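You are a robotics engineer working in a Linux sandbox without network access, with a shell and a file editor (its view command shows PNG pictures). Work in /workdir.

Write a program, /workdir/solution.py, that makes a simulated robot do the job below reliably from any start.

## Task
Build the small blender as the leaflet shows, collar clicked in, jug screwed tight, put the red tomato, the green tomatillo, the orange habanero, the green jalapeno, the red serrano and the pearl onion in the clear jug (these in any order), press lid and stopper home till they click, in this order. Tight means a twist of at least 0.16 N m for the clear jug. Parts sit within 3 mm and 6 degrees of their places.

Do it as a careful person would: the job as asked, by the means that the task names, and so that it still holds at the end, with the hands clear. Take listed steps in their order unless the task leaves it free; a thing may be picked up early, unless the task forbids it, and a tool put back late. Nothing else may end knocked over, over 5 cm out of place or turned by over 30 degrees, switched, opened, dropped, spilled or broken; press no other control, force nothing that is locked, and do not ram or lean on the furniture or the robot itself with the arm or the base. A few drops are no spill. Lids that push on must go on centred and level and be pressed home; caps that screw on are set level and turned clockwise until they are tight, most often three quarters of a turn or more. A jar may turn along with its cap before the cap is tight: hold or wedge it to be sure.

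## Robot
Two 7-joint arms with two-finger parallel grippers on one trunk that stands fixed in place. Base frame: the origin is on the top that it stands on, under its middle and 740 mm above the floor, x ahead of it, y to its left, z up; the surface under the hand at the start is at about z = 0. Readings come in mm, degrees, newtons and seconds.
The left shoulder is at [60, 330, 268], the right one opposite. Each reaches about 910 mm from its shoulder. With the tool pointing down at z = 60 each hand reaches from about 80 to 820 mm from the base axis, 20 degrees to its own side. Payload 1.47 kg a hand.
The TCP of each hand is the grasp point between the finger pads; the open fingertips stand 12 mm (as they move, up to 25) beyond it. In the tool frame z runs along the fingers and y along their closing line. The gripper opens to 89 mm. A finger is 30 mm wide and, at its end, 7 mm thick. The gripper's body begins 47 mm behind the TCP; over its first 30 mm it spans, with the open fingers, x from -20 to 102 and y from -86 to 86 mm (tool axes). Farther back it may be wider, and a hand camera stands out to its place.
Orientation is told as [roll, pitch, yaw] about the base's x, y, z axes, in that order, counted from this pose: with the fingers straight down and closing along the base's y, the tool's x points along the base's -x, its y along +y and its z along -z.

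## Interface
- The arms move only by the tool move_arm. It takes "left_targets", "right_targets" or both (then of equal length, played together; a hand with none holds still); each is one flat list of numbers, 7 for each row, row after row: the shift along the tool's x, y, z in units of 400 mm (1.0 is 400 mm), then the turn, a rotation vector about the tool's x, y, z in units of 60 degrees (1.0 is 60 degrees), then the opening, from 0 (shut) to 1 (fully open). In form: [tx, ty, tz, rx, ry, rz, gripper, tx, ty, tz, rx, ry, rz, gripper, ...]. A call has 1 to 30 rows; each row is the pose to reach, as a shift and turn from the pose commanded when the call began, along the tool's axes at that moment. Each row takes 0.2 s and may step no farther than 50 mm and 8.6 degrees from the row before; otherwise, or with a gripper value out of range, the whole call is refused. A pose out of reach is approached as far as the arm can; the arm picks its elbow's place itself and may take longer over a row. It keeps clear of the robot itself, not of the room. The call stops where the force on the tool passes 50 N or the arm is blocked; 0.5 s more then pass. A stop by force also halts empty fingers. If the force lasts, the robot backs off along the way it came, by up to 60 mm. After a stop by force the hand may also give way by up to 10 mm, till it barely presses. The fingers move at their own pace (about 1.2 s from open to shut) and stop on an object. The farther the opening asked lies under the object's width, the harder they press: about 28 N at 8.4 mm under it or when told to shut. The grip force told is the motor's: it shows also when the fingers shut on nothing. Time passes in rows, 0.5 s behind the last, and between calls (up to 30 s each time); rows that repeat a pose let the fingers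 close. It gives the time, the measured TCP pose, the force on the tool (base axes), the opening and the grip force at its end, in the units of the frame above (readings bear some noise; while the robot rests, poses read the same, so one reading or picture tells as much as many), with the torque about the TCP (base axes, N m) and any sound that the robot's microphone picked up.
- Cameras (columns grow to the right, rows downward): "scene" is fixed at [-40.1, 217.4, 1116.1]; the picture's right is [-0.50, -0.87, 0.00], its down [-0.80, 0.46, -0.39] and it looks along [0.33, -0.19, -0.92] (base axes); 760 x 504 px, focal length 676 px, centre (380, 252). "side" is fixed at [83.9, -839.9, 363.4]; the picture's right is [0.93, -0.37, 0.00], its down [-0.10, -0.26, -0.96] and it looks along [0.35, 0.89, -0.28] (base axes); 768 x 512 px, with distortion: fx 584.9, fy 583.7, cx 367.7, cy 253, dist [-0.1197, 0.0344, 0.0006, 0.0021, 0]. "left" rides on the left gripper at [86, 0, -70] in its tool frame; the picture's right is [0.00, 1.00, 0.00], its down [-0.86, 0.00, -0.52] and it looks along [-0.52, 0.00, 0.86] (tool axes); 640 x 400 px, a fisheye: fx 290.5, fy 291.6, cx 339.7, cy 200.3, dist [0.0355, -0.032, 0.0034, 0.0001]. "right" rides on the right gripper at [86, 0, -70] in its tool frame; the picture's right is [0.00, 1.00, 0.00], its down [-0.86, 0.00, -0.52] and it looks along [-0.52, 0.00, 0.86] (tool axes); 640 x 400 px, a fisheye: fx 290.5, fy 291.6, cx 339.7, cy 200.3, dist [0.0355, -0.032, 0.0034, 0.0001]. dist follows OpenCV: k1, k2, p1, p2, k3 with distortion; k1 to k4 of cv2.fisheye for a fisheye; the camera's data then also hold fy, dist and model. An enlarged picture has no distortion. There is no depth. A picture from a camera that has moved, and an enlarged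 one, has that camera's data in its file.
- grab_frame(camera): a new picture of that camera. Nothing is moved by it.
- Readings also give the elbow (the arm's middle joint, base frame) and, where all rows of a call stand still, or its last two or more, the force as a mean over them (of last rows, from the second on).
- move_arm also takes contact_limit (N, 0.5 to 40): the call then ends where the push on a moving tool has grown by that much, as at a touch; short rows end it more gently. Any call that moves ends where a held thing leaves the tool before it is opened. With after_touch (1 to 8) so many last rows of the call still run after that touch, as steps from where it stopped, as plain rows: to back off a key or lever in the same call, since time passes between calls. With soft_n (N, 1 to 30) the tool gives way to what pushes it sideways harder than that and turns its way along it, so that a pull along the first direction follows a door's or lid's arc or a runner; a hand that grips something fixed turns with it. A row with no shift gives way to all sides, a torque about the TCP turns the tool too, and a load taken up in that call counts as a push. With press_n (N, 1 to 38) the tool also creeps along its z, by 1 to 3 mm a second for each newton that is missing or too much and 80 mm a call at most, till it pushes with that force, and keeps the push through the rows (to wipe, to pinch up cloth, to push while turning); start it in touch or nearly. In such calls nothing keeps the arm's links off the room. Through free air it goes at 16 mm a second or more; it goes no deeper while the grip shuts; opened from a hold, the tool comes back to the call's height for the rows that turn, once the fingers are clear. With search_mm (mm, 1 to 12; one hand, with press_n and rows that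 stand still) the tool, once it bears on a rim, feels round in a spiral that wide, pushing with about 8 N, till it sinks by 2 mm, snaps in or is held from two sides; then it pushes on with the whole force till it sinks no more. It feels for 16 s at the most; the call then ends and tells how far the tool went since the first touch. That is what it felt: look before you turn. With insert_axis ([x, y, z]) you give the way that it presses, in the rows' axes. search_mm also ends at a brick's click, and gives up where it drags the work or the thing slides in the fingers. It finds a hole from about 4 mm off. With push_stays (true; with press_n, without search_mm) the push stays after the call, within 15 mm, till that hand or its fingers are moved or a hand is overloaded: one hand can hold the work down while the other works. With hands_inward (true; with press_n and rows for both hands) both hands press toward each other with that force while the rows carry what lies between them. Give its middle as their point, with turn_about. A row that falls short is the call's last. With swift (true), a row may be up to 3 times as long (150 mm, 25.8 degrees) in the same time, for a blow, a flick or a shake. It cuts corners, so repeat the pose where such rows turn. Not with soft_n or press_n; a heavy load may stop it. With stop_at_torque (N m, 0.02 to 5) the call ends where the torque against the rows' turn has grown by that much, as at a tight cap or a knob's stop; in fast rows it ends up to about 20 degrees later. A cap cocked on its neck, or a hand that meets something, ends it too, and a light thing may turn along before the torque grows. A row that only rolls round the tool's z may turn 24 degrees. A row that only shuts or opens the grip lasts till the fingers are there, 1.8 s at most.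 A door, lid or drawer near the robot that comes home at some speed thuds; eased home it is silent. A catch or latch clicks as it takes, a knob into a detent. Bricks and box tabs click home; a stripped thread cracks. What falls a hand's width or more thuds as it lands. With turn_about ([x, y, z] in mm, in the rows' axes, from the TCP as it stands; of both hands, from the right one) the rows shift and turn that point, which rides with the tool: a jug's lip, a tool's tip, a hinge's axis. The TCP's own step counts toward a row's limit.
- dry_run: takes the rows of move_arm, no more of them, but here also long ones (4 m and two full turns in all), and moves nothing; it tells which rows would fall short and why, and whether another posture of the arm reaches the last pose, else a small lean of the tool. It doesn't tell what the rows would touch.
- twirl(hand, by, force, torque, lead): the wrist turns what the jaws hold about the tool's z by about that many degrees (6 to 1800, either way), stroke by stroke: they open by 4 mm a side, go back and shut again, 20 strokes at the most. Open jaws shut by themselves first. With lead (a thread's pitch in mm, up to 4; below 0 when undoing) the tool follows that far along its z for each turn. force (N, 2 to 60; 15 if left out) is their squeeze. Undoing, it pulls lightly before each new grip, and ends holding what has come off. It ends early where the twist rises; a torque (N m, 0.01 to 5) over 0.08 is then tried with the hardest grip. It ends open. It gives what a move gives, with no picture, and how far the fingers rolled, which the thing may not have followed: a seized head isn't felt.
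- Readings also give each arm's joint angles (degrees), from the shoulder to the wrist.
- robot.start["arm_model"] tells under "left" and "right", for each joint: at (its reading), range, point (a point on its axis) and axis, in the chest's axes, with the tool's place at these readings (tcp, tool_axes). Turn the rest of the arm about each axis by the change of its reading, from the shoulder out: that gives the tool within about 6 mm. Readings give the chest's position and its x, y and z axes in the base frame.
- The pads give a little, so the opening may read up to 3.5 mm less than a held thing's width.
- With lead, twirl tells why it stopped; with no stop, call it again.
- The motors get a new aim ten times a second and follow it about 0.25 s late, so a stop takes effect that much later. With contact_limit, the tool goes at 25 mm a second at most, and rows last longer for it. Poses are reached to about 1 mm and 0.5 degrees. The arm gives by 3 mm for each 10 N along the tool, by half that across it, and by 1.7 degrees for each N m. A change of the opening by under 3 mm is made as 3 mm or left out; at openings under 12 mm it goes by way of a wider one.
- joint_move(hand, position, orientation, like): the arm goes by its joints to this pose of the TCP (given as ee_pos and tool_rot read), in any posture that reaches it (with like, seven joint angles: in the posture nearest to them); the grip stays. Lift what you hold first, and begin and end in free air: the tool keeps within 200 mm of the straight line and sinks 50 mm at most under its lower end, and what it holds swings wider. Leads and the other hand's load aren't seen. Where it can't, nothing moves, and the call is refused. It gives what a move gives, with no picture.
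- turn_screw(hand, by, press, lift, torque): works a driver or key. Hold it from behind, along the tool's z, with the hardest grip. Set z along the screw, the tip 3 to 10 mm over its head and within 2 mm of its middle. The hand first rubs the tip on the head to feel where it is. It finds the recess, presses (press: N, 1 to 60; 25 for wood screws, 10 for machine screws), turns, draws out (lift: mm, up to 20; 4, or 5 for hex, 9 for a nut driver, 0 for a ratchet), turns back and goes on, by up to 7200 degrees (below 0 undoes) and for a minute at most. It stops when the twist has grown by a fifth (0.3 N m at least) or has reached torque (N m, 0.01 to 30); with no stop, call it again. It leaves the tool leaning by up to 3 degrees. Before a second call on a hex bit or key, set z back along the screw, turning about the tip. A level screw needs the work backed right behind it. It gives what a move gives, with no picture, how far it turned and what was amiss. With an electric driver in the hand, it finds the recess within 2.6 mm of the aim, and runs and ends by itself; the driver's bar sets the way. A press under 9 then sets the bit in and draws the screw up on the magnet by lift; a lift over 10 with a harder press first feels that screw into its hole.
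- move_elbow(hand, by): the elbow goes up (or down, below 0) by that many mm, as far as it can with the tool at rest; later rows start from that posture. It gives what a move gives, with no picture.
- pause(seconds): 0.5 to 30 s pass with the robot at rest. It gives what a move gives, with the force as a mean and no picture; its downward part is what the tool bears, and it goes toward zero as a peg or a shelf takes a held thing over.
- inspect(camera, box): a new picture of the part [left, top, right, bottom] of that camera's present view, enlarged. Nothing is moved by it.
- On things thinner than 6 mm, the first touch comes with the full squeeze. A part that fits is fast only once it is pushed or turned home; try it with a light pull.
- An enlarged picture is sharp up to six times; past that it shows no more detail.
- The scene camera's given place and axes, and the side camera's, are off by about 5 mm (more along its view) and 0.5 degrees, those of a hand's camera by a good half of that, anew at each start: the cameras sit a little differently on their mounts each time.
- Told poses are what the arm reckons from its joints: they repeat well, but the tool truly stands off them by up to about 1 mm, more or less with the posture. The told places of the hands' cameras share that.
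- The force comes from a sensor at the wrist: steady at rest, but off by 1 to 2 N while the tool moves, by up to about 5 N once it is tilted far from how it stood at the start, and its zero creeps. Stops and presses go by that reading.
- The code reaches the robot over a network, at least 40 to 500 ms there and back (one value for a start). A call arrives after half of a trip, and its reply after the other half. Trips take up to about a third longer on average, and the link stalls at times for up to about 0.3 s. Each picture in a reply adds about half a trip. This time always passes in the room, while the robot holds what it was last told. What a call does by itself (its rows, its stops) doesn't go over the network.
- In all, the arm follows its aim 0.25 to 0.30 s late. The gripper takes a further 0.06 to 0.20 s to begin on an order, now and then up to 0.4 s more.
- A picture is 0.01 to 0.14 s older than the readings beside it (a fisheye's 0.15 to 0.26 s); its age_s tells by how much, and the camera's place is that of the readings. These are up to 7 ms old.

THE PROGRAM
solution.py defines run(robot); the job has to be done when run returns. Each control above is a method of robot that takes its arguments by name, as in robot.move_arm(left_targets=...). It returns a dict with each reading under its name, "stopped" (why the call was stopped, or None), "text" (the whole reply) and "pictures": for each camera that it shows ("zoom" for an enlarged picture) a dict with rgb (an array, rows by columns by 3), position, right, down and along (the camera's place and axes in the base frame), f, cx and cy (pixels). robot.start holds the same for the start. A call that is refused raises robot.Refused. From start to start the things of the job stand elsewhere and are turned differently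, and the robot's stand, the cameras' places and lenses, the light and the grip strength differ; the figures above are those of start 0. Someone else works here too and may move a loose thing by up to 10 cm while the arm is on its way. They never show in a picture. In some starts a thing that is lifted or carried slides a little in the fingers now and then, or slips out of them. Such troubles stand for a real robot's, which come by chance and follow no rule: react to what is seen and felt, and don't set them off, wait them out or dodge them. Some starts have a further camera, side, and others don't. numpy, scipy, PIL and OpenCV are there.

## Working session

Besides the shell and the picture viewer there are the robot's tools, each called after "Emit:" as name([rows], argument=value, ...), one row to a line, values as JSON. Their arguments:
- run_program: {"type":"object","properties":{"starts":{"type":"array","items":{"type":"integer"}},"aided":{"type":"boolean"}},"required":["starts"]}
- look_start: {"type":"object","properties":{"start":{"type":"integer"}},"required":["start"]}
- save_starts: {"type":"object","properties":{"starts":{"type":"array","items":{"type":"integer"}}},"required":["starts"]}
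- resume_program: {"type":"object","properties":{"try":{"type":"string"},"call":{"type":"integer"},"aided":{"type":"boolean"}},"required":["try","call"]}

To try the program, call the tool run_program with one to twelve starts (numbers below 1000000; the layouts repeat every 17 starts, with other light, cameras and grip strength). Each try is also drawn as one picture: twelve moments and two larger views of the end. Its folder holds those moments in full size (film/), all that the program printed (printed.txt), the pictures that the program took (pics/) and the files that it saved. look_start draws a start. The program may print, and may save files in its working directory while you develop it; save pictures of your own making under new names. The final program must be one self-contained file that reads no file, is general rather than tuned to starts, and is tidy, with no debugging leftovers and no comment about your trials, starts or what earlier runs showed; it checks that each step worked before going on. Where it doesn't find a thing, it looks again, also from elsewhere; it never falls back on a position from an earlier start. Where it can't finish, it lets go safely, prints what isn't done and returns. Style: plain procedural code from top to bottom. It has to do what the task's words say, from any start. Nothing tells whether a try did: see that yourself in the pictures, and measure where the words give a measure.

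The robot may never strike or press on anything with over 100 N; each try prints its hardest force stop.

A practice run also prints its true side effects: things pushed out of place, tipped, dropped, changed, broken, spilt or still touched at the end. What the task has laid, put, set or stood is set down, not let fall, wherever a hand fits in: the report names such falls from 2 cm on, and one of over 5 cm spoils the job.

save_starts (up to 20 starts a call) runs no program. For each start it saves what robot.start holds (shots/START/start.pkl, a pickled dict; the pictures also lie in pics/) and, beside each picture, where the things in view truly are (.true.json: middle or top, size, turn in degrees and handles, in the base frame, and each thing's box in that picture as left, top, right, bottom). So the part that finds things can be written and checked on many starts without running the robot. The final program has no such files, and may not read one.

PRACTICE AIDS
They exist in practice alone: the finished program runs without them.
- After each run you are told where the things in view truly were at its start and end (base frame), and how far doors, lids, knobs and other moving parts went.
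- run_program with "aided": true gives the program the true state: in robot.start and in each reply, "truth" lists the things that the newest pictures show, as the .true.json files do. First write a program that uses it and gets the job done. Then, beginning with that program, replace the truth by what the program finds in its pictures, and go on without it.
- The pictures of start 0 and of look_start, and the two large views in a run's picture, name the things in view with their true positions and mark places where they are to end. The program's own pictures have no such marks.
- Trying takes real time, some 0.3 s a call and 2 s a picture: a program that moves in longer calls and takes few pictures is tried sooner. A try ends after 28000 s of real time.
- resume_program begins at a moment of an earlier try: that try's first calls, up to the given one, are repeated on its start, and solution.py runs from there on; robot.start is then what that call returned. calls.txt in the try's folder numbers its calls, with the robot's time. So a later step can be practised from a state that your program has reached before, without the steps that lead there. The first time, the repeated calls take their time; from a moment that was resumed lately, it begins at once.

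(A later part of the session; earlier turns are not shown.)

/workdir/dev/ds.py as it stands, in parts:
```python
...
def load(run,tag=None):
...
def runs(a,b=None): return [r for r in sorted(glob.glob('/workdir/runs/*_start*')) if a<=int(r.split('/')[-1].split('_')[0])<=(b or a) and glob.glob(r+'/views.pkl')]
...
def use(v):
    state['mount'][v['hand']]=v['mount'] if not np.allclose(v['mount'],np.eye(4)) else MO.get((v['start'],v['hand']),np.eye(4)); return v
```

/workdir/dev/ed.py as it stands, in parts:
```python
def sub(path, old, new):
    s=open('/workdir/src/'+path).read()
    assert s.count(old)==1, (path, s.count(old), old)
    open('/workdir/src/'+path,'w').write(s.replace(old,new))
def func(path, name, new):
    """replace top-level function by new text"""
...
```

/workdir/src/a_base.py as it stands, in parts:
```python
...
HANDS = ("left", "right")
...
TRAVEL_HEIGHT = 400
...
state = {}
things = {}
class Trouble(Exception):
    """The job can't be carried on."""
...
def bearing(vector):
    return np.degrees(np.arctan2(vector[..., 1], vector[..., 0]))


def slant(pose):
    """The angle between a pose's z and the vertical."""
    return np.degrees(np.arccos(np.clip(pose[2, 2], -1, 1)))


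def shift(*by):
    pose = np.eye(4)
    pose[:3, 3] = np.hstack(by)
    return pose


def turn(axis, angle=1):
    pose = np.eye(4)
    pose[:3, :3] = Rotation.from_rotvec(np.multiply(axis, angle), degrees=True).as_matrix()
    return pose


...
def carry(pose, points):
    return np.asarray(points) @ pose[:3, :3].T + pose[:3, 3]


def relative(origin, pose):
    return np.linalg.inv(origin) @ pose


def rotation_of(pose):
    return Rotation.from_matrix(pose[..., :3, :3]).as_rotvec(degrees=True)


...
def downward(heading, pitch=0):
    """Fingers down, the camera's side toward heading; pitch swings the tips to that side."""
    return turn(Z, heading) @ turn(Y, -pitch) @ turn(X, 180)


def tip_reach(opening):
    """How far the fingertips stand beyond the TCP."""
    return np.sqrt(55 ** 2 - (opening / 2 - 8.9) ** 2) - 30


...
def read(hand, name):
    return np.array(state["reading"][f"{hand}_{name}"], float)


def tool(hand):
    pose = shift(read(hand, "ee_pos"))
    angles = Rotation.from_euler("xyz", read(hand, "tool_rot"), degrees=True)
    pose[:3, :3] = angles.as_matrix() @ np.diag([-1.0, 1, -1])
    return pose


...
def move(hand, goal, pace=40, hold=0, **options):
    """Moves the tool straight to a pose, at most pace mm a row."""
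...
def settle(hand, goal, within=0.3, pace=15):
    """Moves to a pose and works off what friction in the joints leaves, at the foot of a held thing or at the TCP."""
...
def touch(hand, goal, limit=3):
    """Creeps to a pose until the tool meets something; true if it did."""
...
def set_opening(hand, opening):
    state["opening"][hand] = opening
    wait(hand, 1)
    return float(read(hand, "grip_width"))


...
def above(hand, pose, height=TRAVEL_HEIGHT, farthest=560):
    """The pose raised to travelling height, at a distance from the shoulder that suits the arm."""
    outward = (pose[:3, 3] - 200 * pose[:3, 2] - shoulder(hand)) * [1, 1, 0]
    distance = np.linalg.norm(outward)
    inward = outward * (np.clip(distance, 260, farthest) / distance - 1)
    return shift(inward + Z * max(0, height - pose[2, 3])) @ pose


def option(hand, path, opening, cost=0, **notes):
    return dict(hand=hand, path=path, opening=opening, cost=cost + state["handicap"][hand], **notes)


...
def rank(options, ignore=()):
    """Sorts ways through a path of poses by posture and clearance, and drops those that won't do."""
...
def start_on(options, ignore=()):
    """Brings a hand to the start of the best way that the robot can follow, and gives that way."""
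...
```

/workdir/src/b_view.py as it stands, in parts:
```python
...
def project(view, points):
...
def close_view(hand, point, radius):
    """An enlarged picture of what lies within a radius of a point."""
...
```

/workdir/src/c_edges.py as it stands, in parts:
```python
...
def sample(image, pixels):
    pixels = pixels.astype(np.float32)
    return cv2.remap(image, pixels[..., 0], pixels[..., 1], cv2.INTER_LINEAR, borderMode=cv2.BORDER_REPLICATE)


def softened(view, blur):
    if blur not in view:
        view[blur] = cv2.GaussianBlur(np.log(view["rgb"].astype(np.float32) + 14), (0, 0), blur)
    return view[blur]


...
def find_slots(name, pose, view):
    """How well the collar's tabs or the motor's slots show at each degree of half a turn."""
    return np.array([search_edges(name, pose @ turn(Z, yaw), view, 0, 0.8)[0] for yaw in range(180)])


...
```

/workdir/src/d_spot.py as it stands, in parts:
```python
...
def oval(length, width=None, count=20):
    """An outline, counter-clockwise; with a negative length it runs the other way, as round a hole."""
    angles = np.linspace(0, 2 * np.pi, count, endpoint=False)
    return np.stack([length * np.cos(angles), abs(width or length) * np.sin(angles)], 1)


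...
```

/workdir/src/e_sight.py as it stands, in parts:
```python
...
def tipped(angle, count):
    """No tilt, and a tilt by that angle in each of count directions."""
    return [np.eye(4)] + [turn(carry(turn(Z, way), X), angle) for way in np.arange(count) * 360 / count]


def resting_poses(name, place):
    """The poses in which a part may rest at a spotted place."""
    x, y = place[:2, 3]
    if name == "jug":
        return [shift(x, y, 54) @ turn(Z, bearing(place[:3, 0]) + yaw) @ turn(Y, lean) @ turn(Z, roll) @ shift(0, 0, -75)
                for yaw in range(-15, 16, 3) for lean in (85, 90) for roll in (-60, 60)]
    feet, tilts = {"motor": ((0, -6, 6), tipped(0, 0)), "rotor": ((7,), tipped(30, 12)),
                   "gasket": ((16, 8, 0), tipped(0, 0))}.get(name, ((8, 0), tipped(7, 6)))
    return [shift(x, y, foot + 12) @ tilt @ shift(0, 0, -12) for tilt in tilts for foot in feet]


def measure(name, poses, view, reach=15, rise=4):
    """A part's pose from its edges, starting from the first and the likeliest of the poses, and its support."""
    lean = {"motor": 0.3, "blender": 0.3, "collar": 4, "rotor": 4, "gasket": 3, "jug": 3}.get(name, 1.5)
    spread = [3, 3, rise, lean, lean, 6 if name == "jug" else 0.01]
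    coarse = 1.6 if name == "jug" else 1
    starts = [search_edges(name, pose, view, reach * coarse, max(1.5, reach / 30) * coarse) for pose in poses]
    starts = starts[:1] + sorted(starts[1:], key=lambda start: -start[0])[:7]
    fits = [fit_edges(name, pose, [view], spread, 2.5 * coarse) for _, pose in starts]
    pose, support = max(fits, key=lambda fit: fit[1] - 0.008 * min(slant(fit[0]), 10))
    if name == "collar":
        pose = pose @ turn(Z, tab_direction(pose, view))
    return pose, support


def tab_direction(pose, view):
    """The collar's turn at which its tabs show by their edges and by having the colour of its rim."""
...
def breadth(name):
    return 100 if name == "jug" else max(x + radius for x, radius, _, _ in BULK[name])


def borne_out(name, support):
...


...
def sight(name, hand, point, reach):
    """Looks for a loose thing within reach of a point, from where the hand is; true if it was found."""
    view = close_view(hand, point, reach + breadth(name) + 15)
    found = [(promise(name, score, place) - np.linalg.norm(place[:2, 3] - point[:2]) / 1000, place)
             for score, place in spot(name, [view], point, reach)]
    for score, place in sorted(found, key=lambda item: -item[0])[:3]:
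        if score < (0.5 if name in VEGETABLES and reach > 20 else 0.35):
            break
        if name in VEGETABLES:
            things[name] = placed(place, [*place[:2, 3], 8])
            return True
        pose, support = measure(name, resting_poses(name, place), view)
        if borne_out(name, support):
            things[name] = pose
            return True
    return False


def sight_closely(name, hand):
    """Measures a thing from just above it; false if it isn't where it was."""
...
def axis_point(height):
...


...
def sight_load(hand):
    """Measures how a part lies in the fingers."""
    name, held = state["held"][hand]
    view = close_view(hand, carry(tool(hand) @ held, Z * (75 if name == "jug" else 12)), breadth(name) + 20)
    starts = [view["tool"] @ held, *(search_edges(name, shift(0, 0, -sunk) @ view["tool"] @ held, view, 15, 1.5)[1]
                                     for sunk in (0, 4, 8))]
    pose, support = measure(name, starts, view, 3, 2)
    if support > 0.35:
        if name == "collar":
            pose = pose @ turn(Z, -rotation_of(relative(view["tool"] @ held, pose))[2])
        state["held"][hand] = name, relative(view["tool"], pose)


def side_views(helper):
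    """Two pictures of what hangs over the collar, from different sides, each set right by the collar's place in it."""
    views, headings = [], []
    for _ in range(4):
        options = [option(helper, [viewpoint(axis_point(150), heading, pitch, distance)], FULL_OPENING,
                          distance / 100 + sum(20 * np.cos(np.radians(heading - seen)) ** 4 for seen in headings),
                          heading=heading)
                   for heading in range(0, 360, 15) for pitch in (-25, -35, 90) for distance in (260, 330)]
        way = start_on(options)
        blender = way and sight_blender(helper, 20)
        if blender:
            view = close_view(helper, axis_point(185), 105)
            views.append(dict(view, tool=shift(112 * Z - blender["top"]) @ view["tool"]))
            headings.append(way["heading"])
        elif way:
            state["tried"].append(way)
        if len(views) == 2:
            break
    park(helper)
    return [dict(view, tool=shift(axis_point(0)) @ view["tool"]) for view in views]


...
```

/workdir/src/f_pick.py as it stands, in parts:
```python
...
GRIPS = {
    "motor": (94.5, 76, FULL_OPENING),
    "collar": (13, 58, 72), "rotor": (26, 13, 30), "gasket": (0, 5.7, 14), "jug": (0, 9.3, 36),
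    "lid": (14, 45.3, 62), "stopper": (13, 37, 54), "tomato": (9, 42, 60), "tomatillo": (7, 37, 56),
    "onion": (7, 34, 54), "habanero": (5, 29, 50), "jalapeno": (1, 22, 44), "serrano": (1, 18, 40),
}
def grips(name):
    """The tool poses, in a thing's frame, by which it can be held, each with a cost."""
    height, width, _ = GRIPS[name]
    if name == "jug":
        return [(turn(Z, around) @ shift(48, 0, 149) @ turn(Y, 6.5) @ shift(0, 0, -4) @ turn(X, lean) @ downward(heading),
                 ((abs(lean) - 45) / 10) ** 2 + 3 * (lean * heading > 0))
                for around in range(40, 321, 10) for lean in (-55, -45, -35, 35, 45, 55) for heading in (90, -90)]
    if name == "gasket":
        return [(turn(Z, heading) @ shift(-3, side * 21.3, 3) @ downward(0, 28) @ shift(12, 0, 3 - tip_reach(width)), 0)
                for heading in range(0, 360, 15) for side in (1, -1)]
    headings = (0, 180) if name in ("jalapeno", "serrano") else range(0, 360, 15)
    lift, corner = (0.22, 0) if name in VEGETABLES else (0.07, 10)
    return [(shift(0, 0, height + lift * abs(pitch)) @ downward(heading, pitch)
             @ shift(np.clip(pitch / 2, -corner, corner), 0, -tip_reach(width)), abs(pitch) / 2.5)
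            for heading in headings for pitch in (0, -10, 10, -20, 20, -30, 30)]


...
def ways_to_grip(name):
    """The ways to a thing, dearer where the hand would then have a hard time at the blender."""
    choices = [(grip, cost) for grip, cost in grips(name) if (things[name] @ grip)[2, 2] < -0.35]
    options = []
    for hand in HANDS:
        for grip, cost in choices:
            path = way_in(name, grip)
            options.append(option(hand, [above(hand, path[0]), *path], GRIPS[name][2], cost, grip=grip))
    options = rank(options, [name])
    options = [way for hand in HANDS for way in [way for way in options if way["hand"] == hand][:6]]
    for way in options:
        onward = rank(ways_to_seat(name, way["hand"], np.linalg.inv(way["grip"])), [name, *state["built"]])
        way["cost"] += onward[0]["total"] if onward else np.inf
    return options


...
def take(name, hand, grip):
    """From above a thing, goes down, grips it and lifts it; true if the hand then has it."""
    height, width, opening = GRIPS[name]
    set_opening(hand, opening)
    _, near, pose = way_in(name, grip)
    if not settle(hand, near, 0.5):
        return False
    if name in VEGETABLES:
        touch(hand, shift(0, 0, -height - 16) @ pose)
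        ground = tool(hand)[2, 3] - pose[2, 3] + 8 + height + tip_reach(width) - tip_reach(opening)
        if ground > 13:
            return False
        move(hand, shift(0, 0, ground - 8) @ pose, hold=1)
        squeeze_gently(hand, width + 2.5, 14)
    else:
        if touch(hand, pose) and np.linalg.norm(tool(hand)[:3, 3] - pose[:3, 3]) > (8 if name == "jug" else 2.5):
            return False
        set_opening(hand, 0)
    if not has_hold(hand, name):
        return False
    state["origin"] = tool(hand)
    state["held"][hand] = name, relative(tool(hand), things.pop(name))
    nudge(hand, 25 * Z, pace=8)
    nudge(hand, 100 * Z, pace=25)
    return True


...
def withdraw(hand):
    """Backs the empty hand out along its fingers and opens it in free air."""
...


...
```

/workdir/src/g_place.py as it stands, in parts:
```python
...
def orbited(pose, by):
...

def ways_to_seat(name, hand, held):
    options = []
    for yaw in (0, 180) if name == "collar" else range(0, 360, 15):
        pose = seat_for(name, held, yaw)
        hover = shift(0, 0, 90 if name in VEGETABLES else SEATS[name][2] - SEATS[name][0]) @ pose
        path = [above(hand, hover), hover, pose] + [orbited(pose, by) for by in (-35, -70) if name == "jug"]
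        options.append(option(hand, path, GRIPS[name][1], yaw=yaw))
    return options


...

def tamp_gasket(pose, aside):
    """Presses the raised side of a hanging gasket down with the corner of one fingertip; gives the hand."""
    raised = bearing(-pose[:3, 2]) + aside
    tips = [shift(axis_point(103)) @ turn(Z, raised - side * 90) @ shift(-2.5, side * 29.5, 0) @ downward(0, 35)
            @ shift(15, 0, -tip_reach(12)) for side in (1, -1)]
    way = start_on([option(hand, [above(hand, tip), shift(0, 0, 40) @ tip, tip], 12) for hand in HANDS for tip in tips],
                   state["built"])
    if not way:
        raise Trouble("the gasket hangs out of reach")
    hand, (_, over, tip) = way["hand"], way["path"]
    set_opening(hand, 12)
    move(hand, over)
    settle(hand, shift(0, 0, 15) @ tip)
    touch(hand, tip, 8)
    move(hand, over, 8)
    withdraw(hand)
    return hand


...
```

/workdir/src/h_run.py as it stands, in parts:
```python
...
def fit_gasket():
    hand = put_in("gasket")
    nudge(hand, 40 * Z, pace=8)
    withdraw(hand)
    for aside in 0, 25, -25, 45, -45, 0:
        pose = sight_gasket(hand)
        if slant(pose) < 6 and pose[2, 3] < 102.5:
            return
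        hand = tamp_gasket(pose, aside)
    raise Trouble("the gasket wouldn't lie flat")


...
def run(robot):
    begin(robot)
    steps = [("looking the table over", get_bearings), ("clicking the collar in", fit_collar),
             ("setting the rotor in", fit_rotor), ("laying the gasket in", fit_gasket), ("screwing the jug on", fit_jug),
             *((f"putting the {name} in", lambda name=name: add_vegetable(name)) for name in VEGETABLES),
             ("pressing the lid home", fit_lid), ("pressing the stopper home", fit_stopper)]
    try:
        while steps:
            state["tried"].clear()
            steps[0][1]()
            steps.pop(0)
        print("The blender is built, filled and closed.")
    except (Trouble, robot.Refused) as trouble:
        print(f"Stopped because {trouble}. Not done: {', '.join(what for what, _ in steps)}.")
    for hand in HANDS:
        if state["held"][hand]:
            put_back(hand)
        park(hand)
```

```bash
cd /workdir; cp -r src src_043; cat dev/ed.py; cat > dev/e1.py <<'E'
exec(open('/workdir/dev/ed.py').read())
sub('e_sight.py','''    feet, tilts = {"motor": ((0, -6, 6), tipped(0, 0)), "rotor": ((7,), tipped(30, 12)),
                   "gasket": ((16, 8, 0), tipped(0, 0))}.get(name, ((8, 0), tipped(7, 6)))
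''','''    feet, tilts = {"motor": ((0, -6, 6), tipped(0, 0)), "rotor": ((7,), tipped(30, 12)),
                   "gasket": ((16, 8, 0), tipped(20, 8))}.get(name, ((8, 0), tipped(7, 6)))
''')
sub('e_sight.py','''    pose, support = max(fits, key=lambda fit: fit[1] - 0.008 * min(slant(fit[0]), 10))
    if name == "collar":
        pose = pose @ turn(Z, tab_direction(pose, view))
    return pose, support
''','''    return max(fits, key=lambda fit: fit[1] - 0.008 * min(slant(fit[0]), 10))
''')
func('e_sight.py','tab_direction','''def find_tabs(view, belief):
    """Turns the collar's pose to where its tabs show, by their edges and by having the colour of its rim.

    The belief tells how well earlier pictures bore out each degree of half a turn.
    """
    def colours(points):
        return sample(softened(view, 1.3), project(view, carry(pose, points)))

    pose = things["collar"] @ turn(Z, -bearing(things["collar"][:3, 0]))
    rim = np.median(colours(np.insert(oval(27), 2, 20, axis=1)[None]), axis=(0, 1))
    tabs = [(x, y, 7) for x in (-35, -32, 32, 35) for y in (-2, 2)]
    differences = colours([carry(turn(Z, yaw), tabs) for yaw in range(180)]) - rim
    alike = np.exp(-3 * np.linalg.norm(differences - 0.8 * differences.mean(-1, keepdims=True), axis=-1)).mean(1)
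    edges = np.prod([find_slots(edge, pose, view) for edge in ("tab left", "tab right", "tab end")], axis=0)
    state["tabs"] = belief * (np.cbrt(edges) * alike + 0.02)
    things["collar"] = pose @ turn(Z, state["tabs"].argmax())
''')
sub('e_sight.py','''        if borne_out(name, support):
            things[name] = pose
            return True
    return False
''','''        if borne_out(name, support):
            things[name] = pose
            if name == "collar":
                find_tabs(view, 1)
            return True
    return False
''')
sub('e_sight.py','''    if borne_out(name, support):
        things[name] = pose
    return borne_out(name, support)
''','''    if not borne_out(name, support):
        return False
    things[name] = pose
    if name == "collar":
        find_tabs(view, state["tabs"])
    return True
''')
sub('e_sight.py','''        if name == "collar":
            pose = pose @ turn(Z, -rotation_of(relative(view["tool"] @ held, pose))[2])
''','')
sub('e_sight.py','for pitch in (-25, -35, 90)','for pitch in (-25, -35, 85)')
sub('e_sight.py','''    view = close_view(hand, carry(tool(hand) @ held, Z * (75 if name == "jug" else 12)), breadth(name) + 20)''','''    view = close_view(hand, carry(tool(hand) @ held, 12 * Z), breadth(name) + 20)''')
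func('g_place.py','tamp_gasket','''def tamp_gasket(pose):
    """Presses the raised side of a hanging gasket down with the corner of one fingertip; gives the hand."""
    options = []
    for aside in range(-75, 76, 15):
        for side in 1, -1:
            tip = (shift(axis_point(103)) @ turn(Z, bearing(-pose[:3, 2]) + aside - side * 90)
                   @ shift(-2.5, side * 29.5, 0) @ downward(0, 35) @ shift(15, 0, -tip_reach(12)))
            options += [option(hand, [above(hand, tip), shift(0, 0, 40) @ tip, tip], 12, (aside / 15) ** 2) for hand in HANDS]
    way = start_on(options, state["built"])
    if not way:
        raise Trouble("the gasket hangs out of reach")
    hand, (_, over, tip) = way["hand"], way["path"]
    state["tried"].append(way)
    set_opening(hand, 12)
    move(hand, over)
    settle(hand, shift(0, 0, 15) @ tip)
    touch(hand, tip, 8)
    move(hand, over, 8)
    withdraw(hand)
    return hand
''')
sub('h_run.py','''    for aside in 0, 25, -25, 45, -45, 0:
''','''    state["tried"].clear()
    for _ in range(7):
''')
sub('h_run.py','tamp_gasket(pose, aside)','tamp_gasket(pose)')
sub('g_place.py','''        path = [above(hand, hover), hover, pose] + [orbited(pose, by) for by in (-35, -70) if name == "jug"]
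''','''        path = [above(hand, hover, height), hover, pose] + [orbited(pose, by) for by in (-35, -70) if name == "jug"]
''')
sub('g_place.py','''def ways_to_seat(name, hand, held):
    options = []
''','''def ways_to_seat(name, hand, held):
    options, height = [], 270 if name in ("collar", "rotor", "gasket") else TRAVEL_HEIGHT
''')
sub('f_pick.py','''            options.append(option(hand, [above(hand, path[0]), *path], GRIPS[name][2], cost, grip=grip))
''','''            askew = 0 if name == "jug" else 60 * path[-1][2, 1] ** 2
            options.append(option(hand, [above(hand, path[0]), *path], GRIPS[name][2], cost + askew, grip=grip))
''')
E
python3 dev/e1.py && cat > dev/t33.py <<'E'
exec(open('/workdir/dev/ds.py').read())
import time
for r in runs(39,43):
  for v in load(r,'sight gasket|sight_closely gasket'):
    if 'gasket' not in v['raw']: continue
    use(v); c=np.array(v['raw']['gasket']['centre'],float)
    px=project(v,c)
    if not(0<px[0]<v['rgb'].shape[1] and 0<px[1]<v['rgb'].shape[0]): continue
    t=time.time()
    pose,s=measure('gasket',resting_poses('gasket',shift(c+[2,-2,0])),v,15 if v['tag'].startswith('sight ') else 7)
    print(r[-11:],v['no'],v['tag'][:8],f"sup {s:.2f} tilt {slant(pose):.1f}/{v['raw']['gasket']['tilt']} dir {bearing(pose[:3,2]):.0f}",carry(pose,2*Z)-c,f'{time.time()-t:.1f}s')
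E
OMP_NUM_THREADS=1 python3 dev/t33.py
```

```text
def sub(path, old, new):
    s=open('/workdir/src/'+path).read()
    assert s.count(old)==1, (path, s.count(old), old)
    open('/workdir/src/'+path,'w').write(s.replace(old,new))
def func(path, name, new):
    """replace top-level function by new text"""
    import re
    s=open('/workdir/src/'+path).read()
    a=s.index('\ndef '+name+'(')+1
    m=re.search(r'\n\n\n',s[a:]); b=a+m.start()+1 if m else len(s)
    new=new.strip('\n')
    open('/workdir/src/'+path,'w').write(s[:a]+(new+'\n'+s[b:] if new else s[b+2:]))
/039_start1 25 sight ga sup 0.80 tilt 0.4/0 dir 96 [-0.75 -0.37 -0.87] 0.6s
/039_start1 26 sight_cl sup 0.92 tilt 0.3/0 dir -168 [-0.77 -1.05 -0.06] 0.3s
039_start10 25 sight ga sup 0.78 tilt 0.4/0 dir 80 [-0.85  0.25 -1.13] 0.6s
039_start10 26 sight_cl sup 0.93 tilt 0.7/0 dir -113 [-0.08  0.05  0.25] 0.3s
039_start11 27 sight ga sup 0.83 tilt 0.1/0 dir 173 [ 0.77  0.72 -0.13] 0.5s
039_start11 28 sight_cl sup 0.93 tilt 0.8/0 dir -92 [ 0.85 -0.24  0.26] 0.3s
039_start12 26 sight ga sup 0.74 tilt 0.6/0 dir -122 [-0.05  0.23 -0.39] 0.5s
039_start12 27 sight_cl sup 0.93 tilt 0.4/0 dir -89 [-0.3  -0.28  0.23] 0.3s
/039_start2 25 sight ga sup 0.83 tilt 0.2/0 dir -140 [-0.09  0.72 -0.21] 0.6s
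/039_start2 26 sight_cl sup 0.90 tilt 0.2/0 dir -135 [-0.37  0.49  0.07] 0.3s
/039_start2 40 sight ga sup 0.81 tilt 0.4/0 dir 146 [-0.43  1.06 -0.08] 0.5s
/039_start2 41 sight_cl sup 0.92 tilt 0.2/0 dir 169 [-0.11  1.11 -0.2 ] 0.3s
/039_start2 55 sight ga sup 0.82 tilt 0.7/0 dir 139 [0.2  1.22 0.33] 0.6s
/039_start2 56 sight_cl sup 0.91 tilt 0.4/0 dir 87 [ 0.18  0.94 -0.2 ] 0.3s
/039_start3 25 sight ga sup 0.82 tilt 0.1/0 dir 124 [-1.64  1.29 -0.4 ] 0.5s
/039_start3 26 sight_cl sup 0.90 tilt 0.2/0 dir 23 [ 0.24  0.96 -0.03] 0.3s
/039_start6 25 sight ga sup 0.77 tilt 0.4/0 dir -123 [-0.2  -0.41 -0.32] 0.5s
/039_start6 26 sight_cl sup 0.94 tilt 0.8/0 dir -92 [-0.24  0.23  0.14] 0.3s
/039_start7 44 sight ga sup 0.81 tilt 0.8/0 dir -158 [ 1.56 -0.56 -0.05] 0.5s
/039_start7 45 sight_cl sup 0.93 tilt 0.1/0 dir -146 [ 0.31 -0.83  0.17] 0.3s
/039_start8 25 sight ga sup 0.81 tilt 0.1/0 dir -37 [ 2.88 -1.13 -0.84] 0.5s
/039_start8 26 sight_cl sup 0.92 tilt 0.7/0 dir -70 [0.57 0.35 0.1 ] 0.3s
/039_start8 27 sight ga sup 0.86 tilt 13.6/11 dir -89 [-0.01  1.99  4.62] 0.5s
/039_start8 28 sight_cl sup 0.90 tilt 6.6/11 dir -94 [ 0.63 -0.78  0.85] 0.3s
/039_start8 29 sight ga sup 0.86 tilt 13.4/11 dir -89 [0.19 2.08 4.11] 0.5s
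/039_start8 30 sight_cl sup 0.90 tilt 6.4/11 dir -94 [ 0.33 -1.14  0.93] 0.3s
/039_start8 44 sight ga sup 0.87 tilt 13.3/11 dir -90 [0.69 3.01 4.51] 0.5s
/039_start8 45 sight_cl sup 0.90 tilt 6.6/11 dir -94 [ 0.8  -0.48  1.15] 0.3s
/043_start0 25 sight ga sup 0.82 tilt 0.8/0 dir -98 [-0.98  0.45 -0.72] 0.6s
/043_start0 26 sight_cl sup 0.92 tilt 0.5/0 dir -124 [0.41 1.   0.94] 0.3s
/043_start0 35 sight ga sup 0.92 tilt 24.0/157 dir -100 [-0.08 -0.38  2.02] 0.6s
/043_start0 37 sight ga sup 0.89 tilt 24.2/157 dir -97 [0.36 0.13 3.11] 0.6s
/043_start0 44 sight ga sup 0.91 tilt 23.4/157 dir -98 [-0.6  -0.66 -1.3 ] 0.5s
/043_start0 46 sight ga sup 0.91 tilt 23.5/157 dir -97 [-0.18 -1.18 -1.05] 0.6s
/043_start1 25 sight ga sup 0.82 tilt 0.3/0 dir 112 [-0.44 -0.05 -1.01] 0.5s
/043_start1 26 sight_cl sup 0.92 tilt 0.4/0 dir -177 [-1.04 -0.99 -0.1 ] 0.3s
043_start13 27 sight ga sup 0.87 tilt 0.9/0 dir -142 [ 0.79 -0.38 -0.72] 0.5s
043_start13 28 sight_cl sup 0.92 tilt 0.6/0 dir 17 [-0.87 -0.47 -0.39] 0.3s
043_start14 25 sight ga sup 0.75 tilt 0.5/0 dir -124 [ 0.77  1.38 -0.87] 0.6s
043_start14 26 sight_cl sup 0.92 tilt 0.7/0 dir -120 [ 0.22 -0.88 -0.03] 0.3s
043_start15 25 sight ga sup 0.81 tilt 0.9/0 dir -142 [ 0.39  0.58 -0.59] 0.5s
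043_start15 26 sight_cl sup 0.93 tilt 0.4/0 dir 47 [ 0.06 -0.27 -0.5 ] 0.3s
043_start16 25 sight ga sup 0.84 tilt 0.4/0 dir 145 [-0.57  0.09 -0.28] 0.5s
043_start16 26 sight_cl sup 0.93 tilt 0.4/0 dir -10 [-0.38  0.54 -0.51] 0.3s
/043_start2 25 sight ga sup 0.83 tilt 0.1/0 dir -136 [-0.09  0.59 -0.19] 0.5s
/043_start2 26 sight_cl sup 0.90 tilt 0.2/0 dir -160 [-0.48  0.34  0.1 ] 0.3s
/043_start3 25 sight ga sup 0.83 tilt 0.2/0 dir 172 [-1.32  0.99 -0.58] 0.6s
/043_start3 26 sight_cl sup 0.90 tilt 0.2/0 dir 36 [0.41 0.74 0.01] 0.3s
/043_start4 25 sight ga sup 0.83 tilt 0.7/0 dir -151 [ 0.29  0.62 -0.5 ] 0.5s
/043_start4 26 sight_cl sup 0.93 tilt 0.5/0 dir -89 [0.64 0.45 0.54] 0.3s
/043_start5 25 sight ga sup 0.81 tilt 0.8/0 dir 91 [ 0.86 -1.21 -0.59] 0.5s
/043_start5 26 sight_cl sup 0.91 tilt 0.5/0 dir -124 [ 0.38 -0.01 -0.08] 0.3s
/043_start7 39 sight ga sup 0.81 tilt 0.8/0 dir -148 [ 1.15 -0.77 -0.17] 0.5s
/043_start7 40 sight_cl sup 0.94 tilt 0.4/0 dir 49 [-0.34 -0.5  -0.24] 0.3s
/043_start9 25 sight ga sup 0.81 tilt 0.3/0 dir 30 [ 0.67 -0.96 -0.85] 0.5s
/043_start9 26 sight_cl sup 0.86 tilt 0.1/0 dir -51 [ 0.71 -0.19 -0.5 ] 0.3s
```

```bash
cd /workdir; cat > dev/e1.py <<'E'
exec(open('/workdir/dev/ed.py').read())
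sub('f_pick.py','shift(-3, side * 21.3, 3)','shift(-3, side * 21.3, 2.3)')
sub('f_pick.py','(8 if name == "jug" else 2.5)','(8 if name == "jug" else 3)')
E
python3 dev/e1.py; cat > dev/t34.py <<'E'
exec(open('/workdir/dev/ds.py').read())
for h in HANDS: state['handicap'][h]=0
class Stop(Exception): pass
def start_on(options,ignore=()):
    w=rank(options,ignore); raise Stop((w[0]['hand'][0],int(np.sqrt(w[0]['cost'])*15),round(w[0]['total'])) if w else None)
state['built']=['motor','collar','rotor','gasket']
for x,y in (304,-250),(290,-220),(420,-250),(290,185),(300,0),(420,0),(480,-300),(250,-150):
    things['motor']=shift(x,y,0); o=[]
    for d in range(0,360,30):
        try: tamp_gasket(turn(Z,d)@turn(Y,-10))
        except Stop as s: o.append(s.args[0])
    print(x,y,' '.join('%s%d/%d'%a if a else 'NONE' for a in o))
E
OMP_NUM_THREADS=1 python3 dev/t34.py; cat mk.sh; cat dev/res.py
```

```text
304 -250 l0/1 l0/1 l0/1 l15/3 l0/3 l0/2 l0/1 l0/1 l15/2 l15/7 l15/3 l0/2
290 -220 l0/1 l0/1 l0/2 l15/3 l0/4 l0/2 l0/1 l0/1 l15/2 l15/6 l0/3 l0/2
420 -250 l0/1 l0/0 l0/1 l0/2 r15/3 l0/2 l0/1 l0/0 l0/1 l0/2 r0/2 l15/2
290 185 r0/1 r0/2 r0/4 r30/6 r0/2 r0/2 r0/1 r0/2 r0/4 r0/3 r0/2 r0/2
300 0 l0/2 l0/3 l0/3 l0/3 r0/2 r0/2 l0/2 l0/2 l0/2 r0/3 r0/3 r0/3
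420 0 l0/3 l0/2 l0/2 r0/2 r0/2 r0/2 l0/3 l0/2 l0/2 l0/2 r0/2 r0/2
480 -300 l0/2 l0/0 l0/0 l15/2 r0/2 l15/3 l0/1 l0/0 l0/1 r0/2 r0/2 r0/3
250 -150 l0/2 l0/2 l0/2 l0/4 l0/4 l0/3 l0/2 l0/2 l0/2 l15/4 l0/4 l0/3
#!/bin/bash
# mk.sh [dev script]: builds solution.py from src/, with the dev helpers if a script is named
cd /workdir
if [ -z "$1" ]; then cat src/*.py > solution.py; else cat src/*.py dev/dbg.py $(for f in "$@"; do echo dev/$f.py; done) > solution.py; fi
python3 -m py_compile solution.py
# resume helper (dev only): dev/res_cfg.py gives RES_RUN, RES_STEP and optionally body()
def restore(robot,run_,step):
    with open(f'/workdir/runs/{run_}/states.pkl','rb') as f:
        while True:
            n,t,s,th=pickle.load(f)
            if n.strip()==step: break
    state.update(s); state.update(robot=robot,reading=robot.start); things.clear(); things.update(th)
    wait('left',1)
def rest(step):
    order=['fit_collar','fit_rotor','fit_gasket','fit_jug','screw_tight']+['add_vegetable '+v for v in VEGETABLES]+['fit_lid','fit_stopper']
    for s in order[order.index(step):]:
        if s=='screw_tight' and step!=s: continue
        f,*a=s.split(); state['tried'].clear(); globals()[f](*a)
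    for h in HANDS: park(h)
```

```bash
cd /workdir; ./mk.sh log
```

```text
(no output)
```

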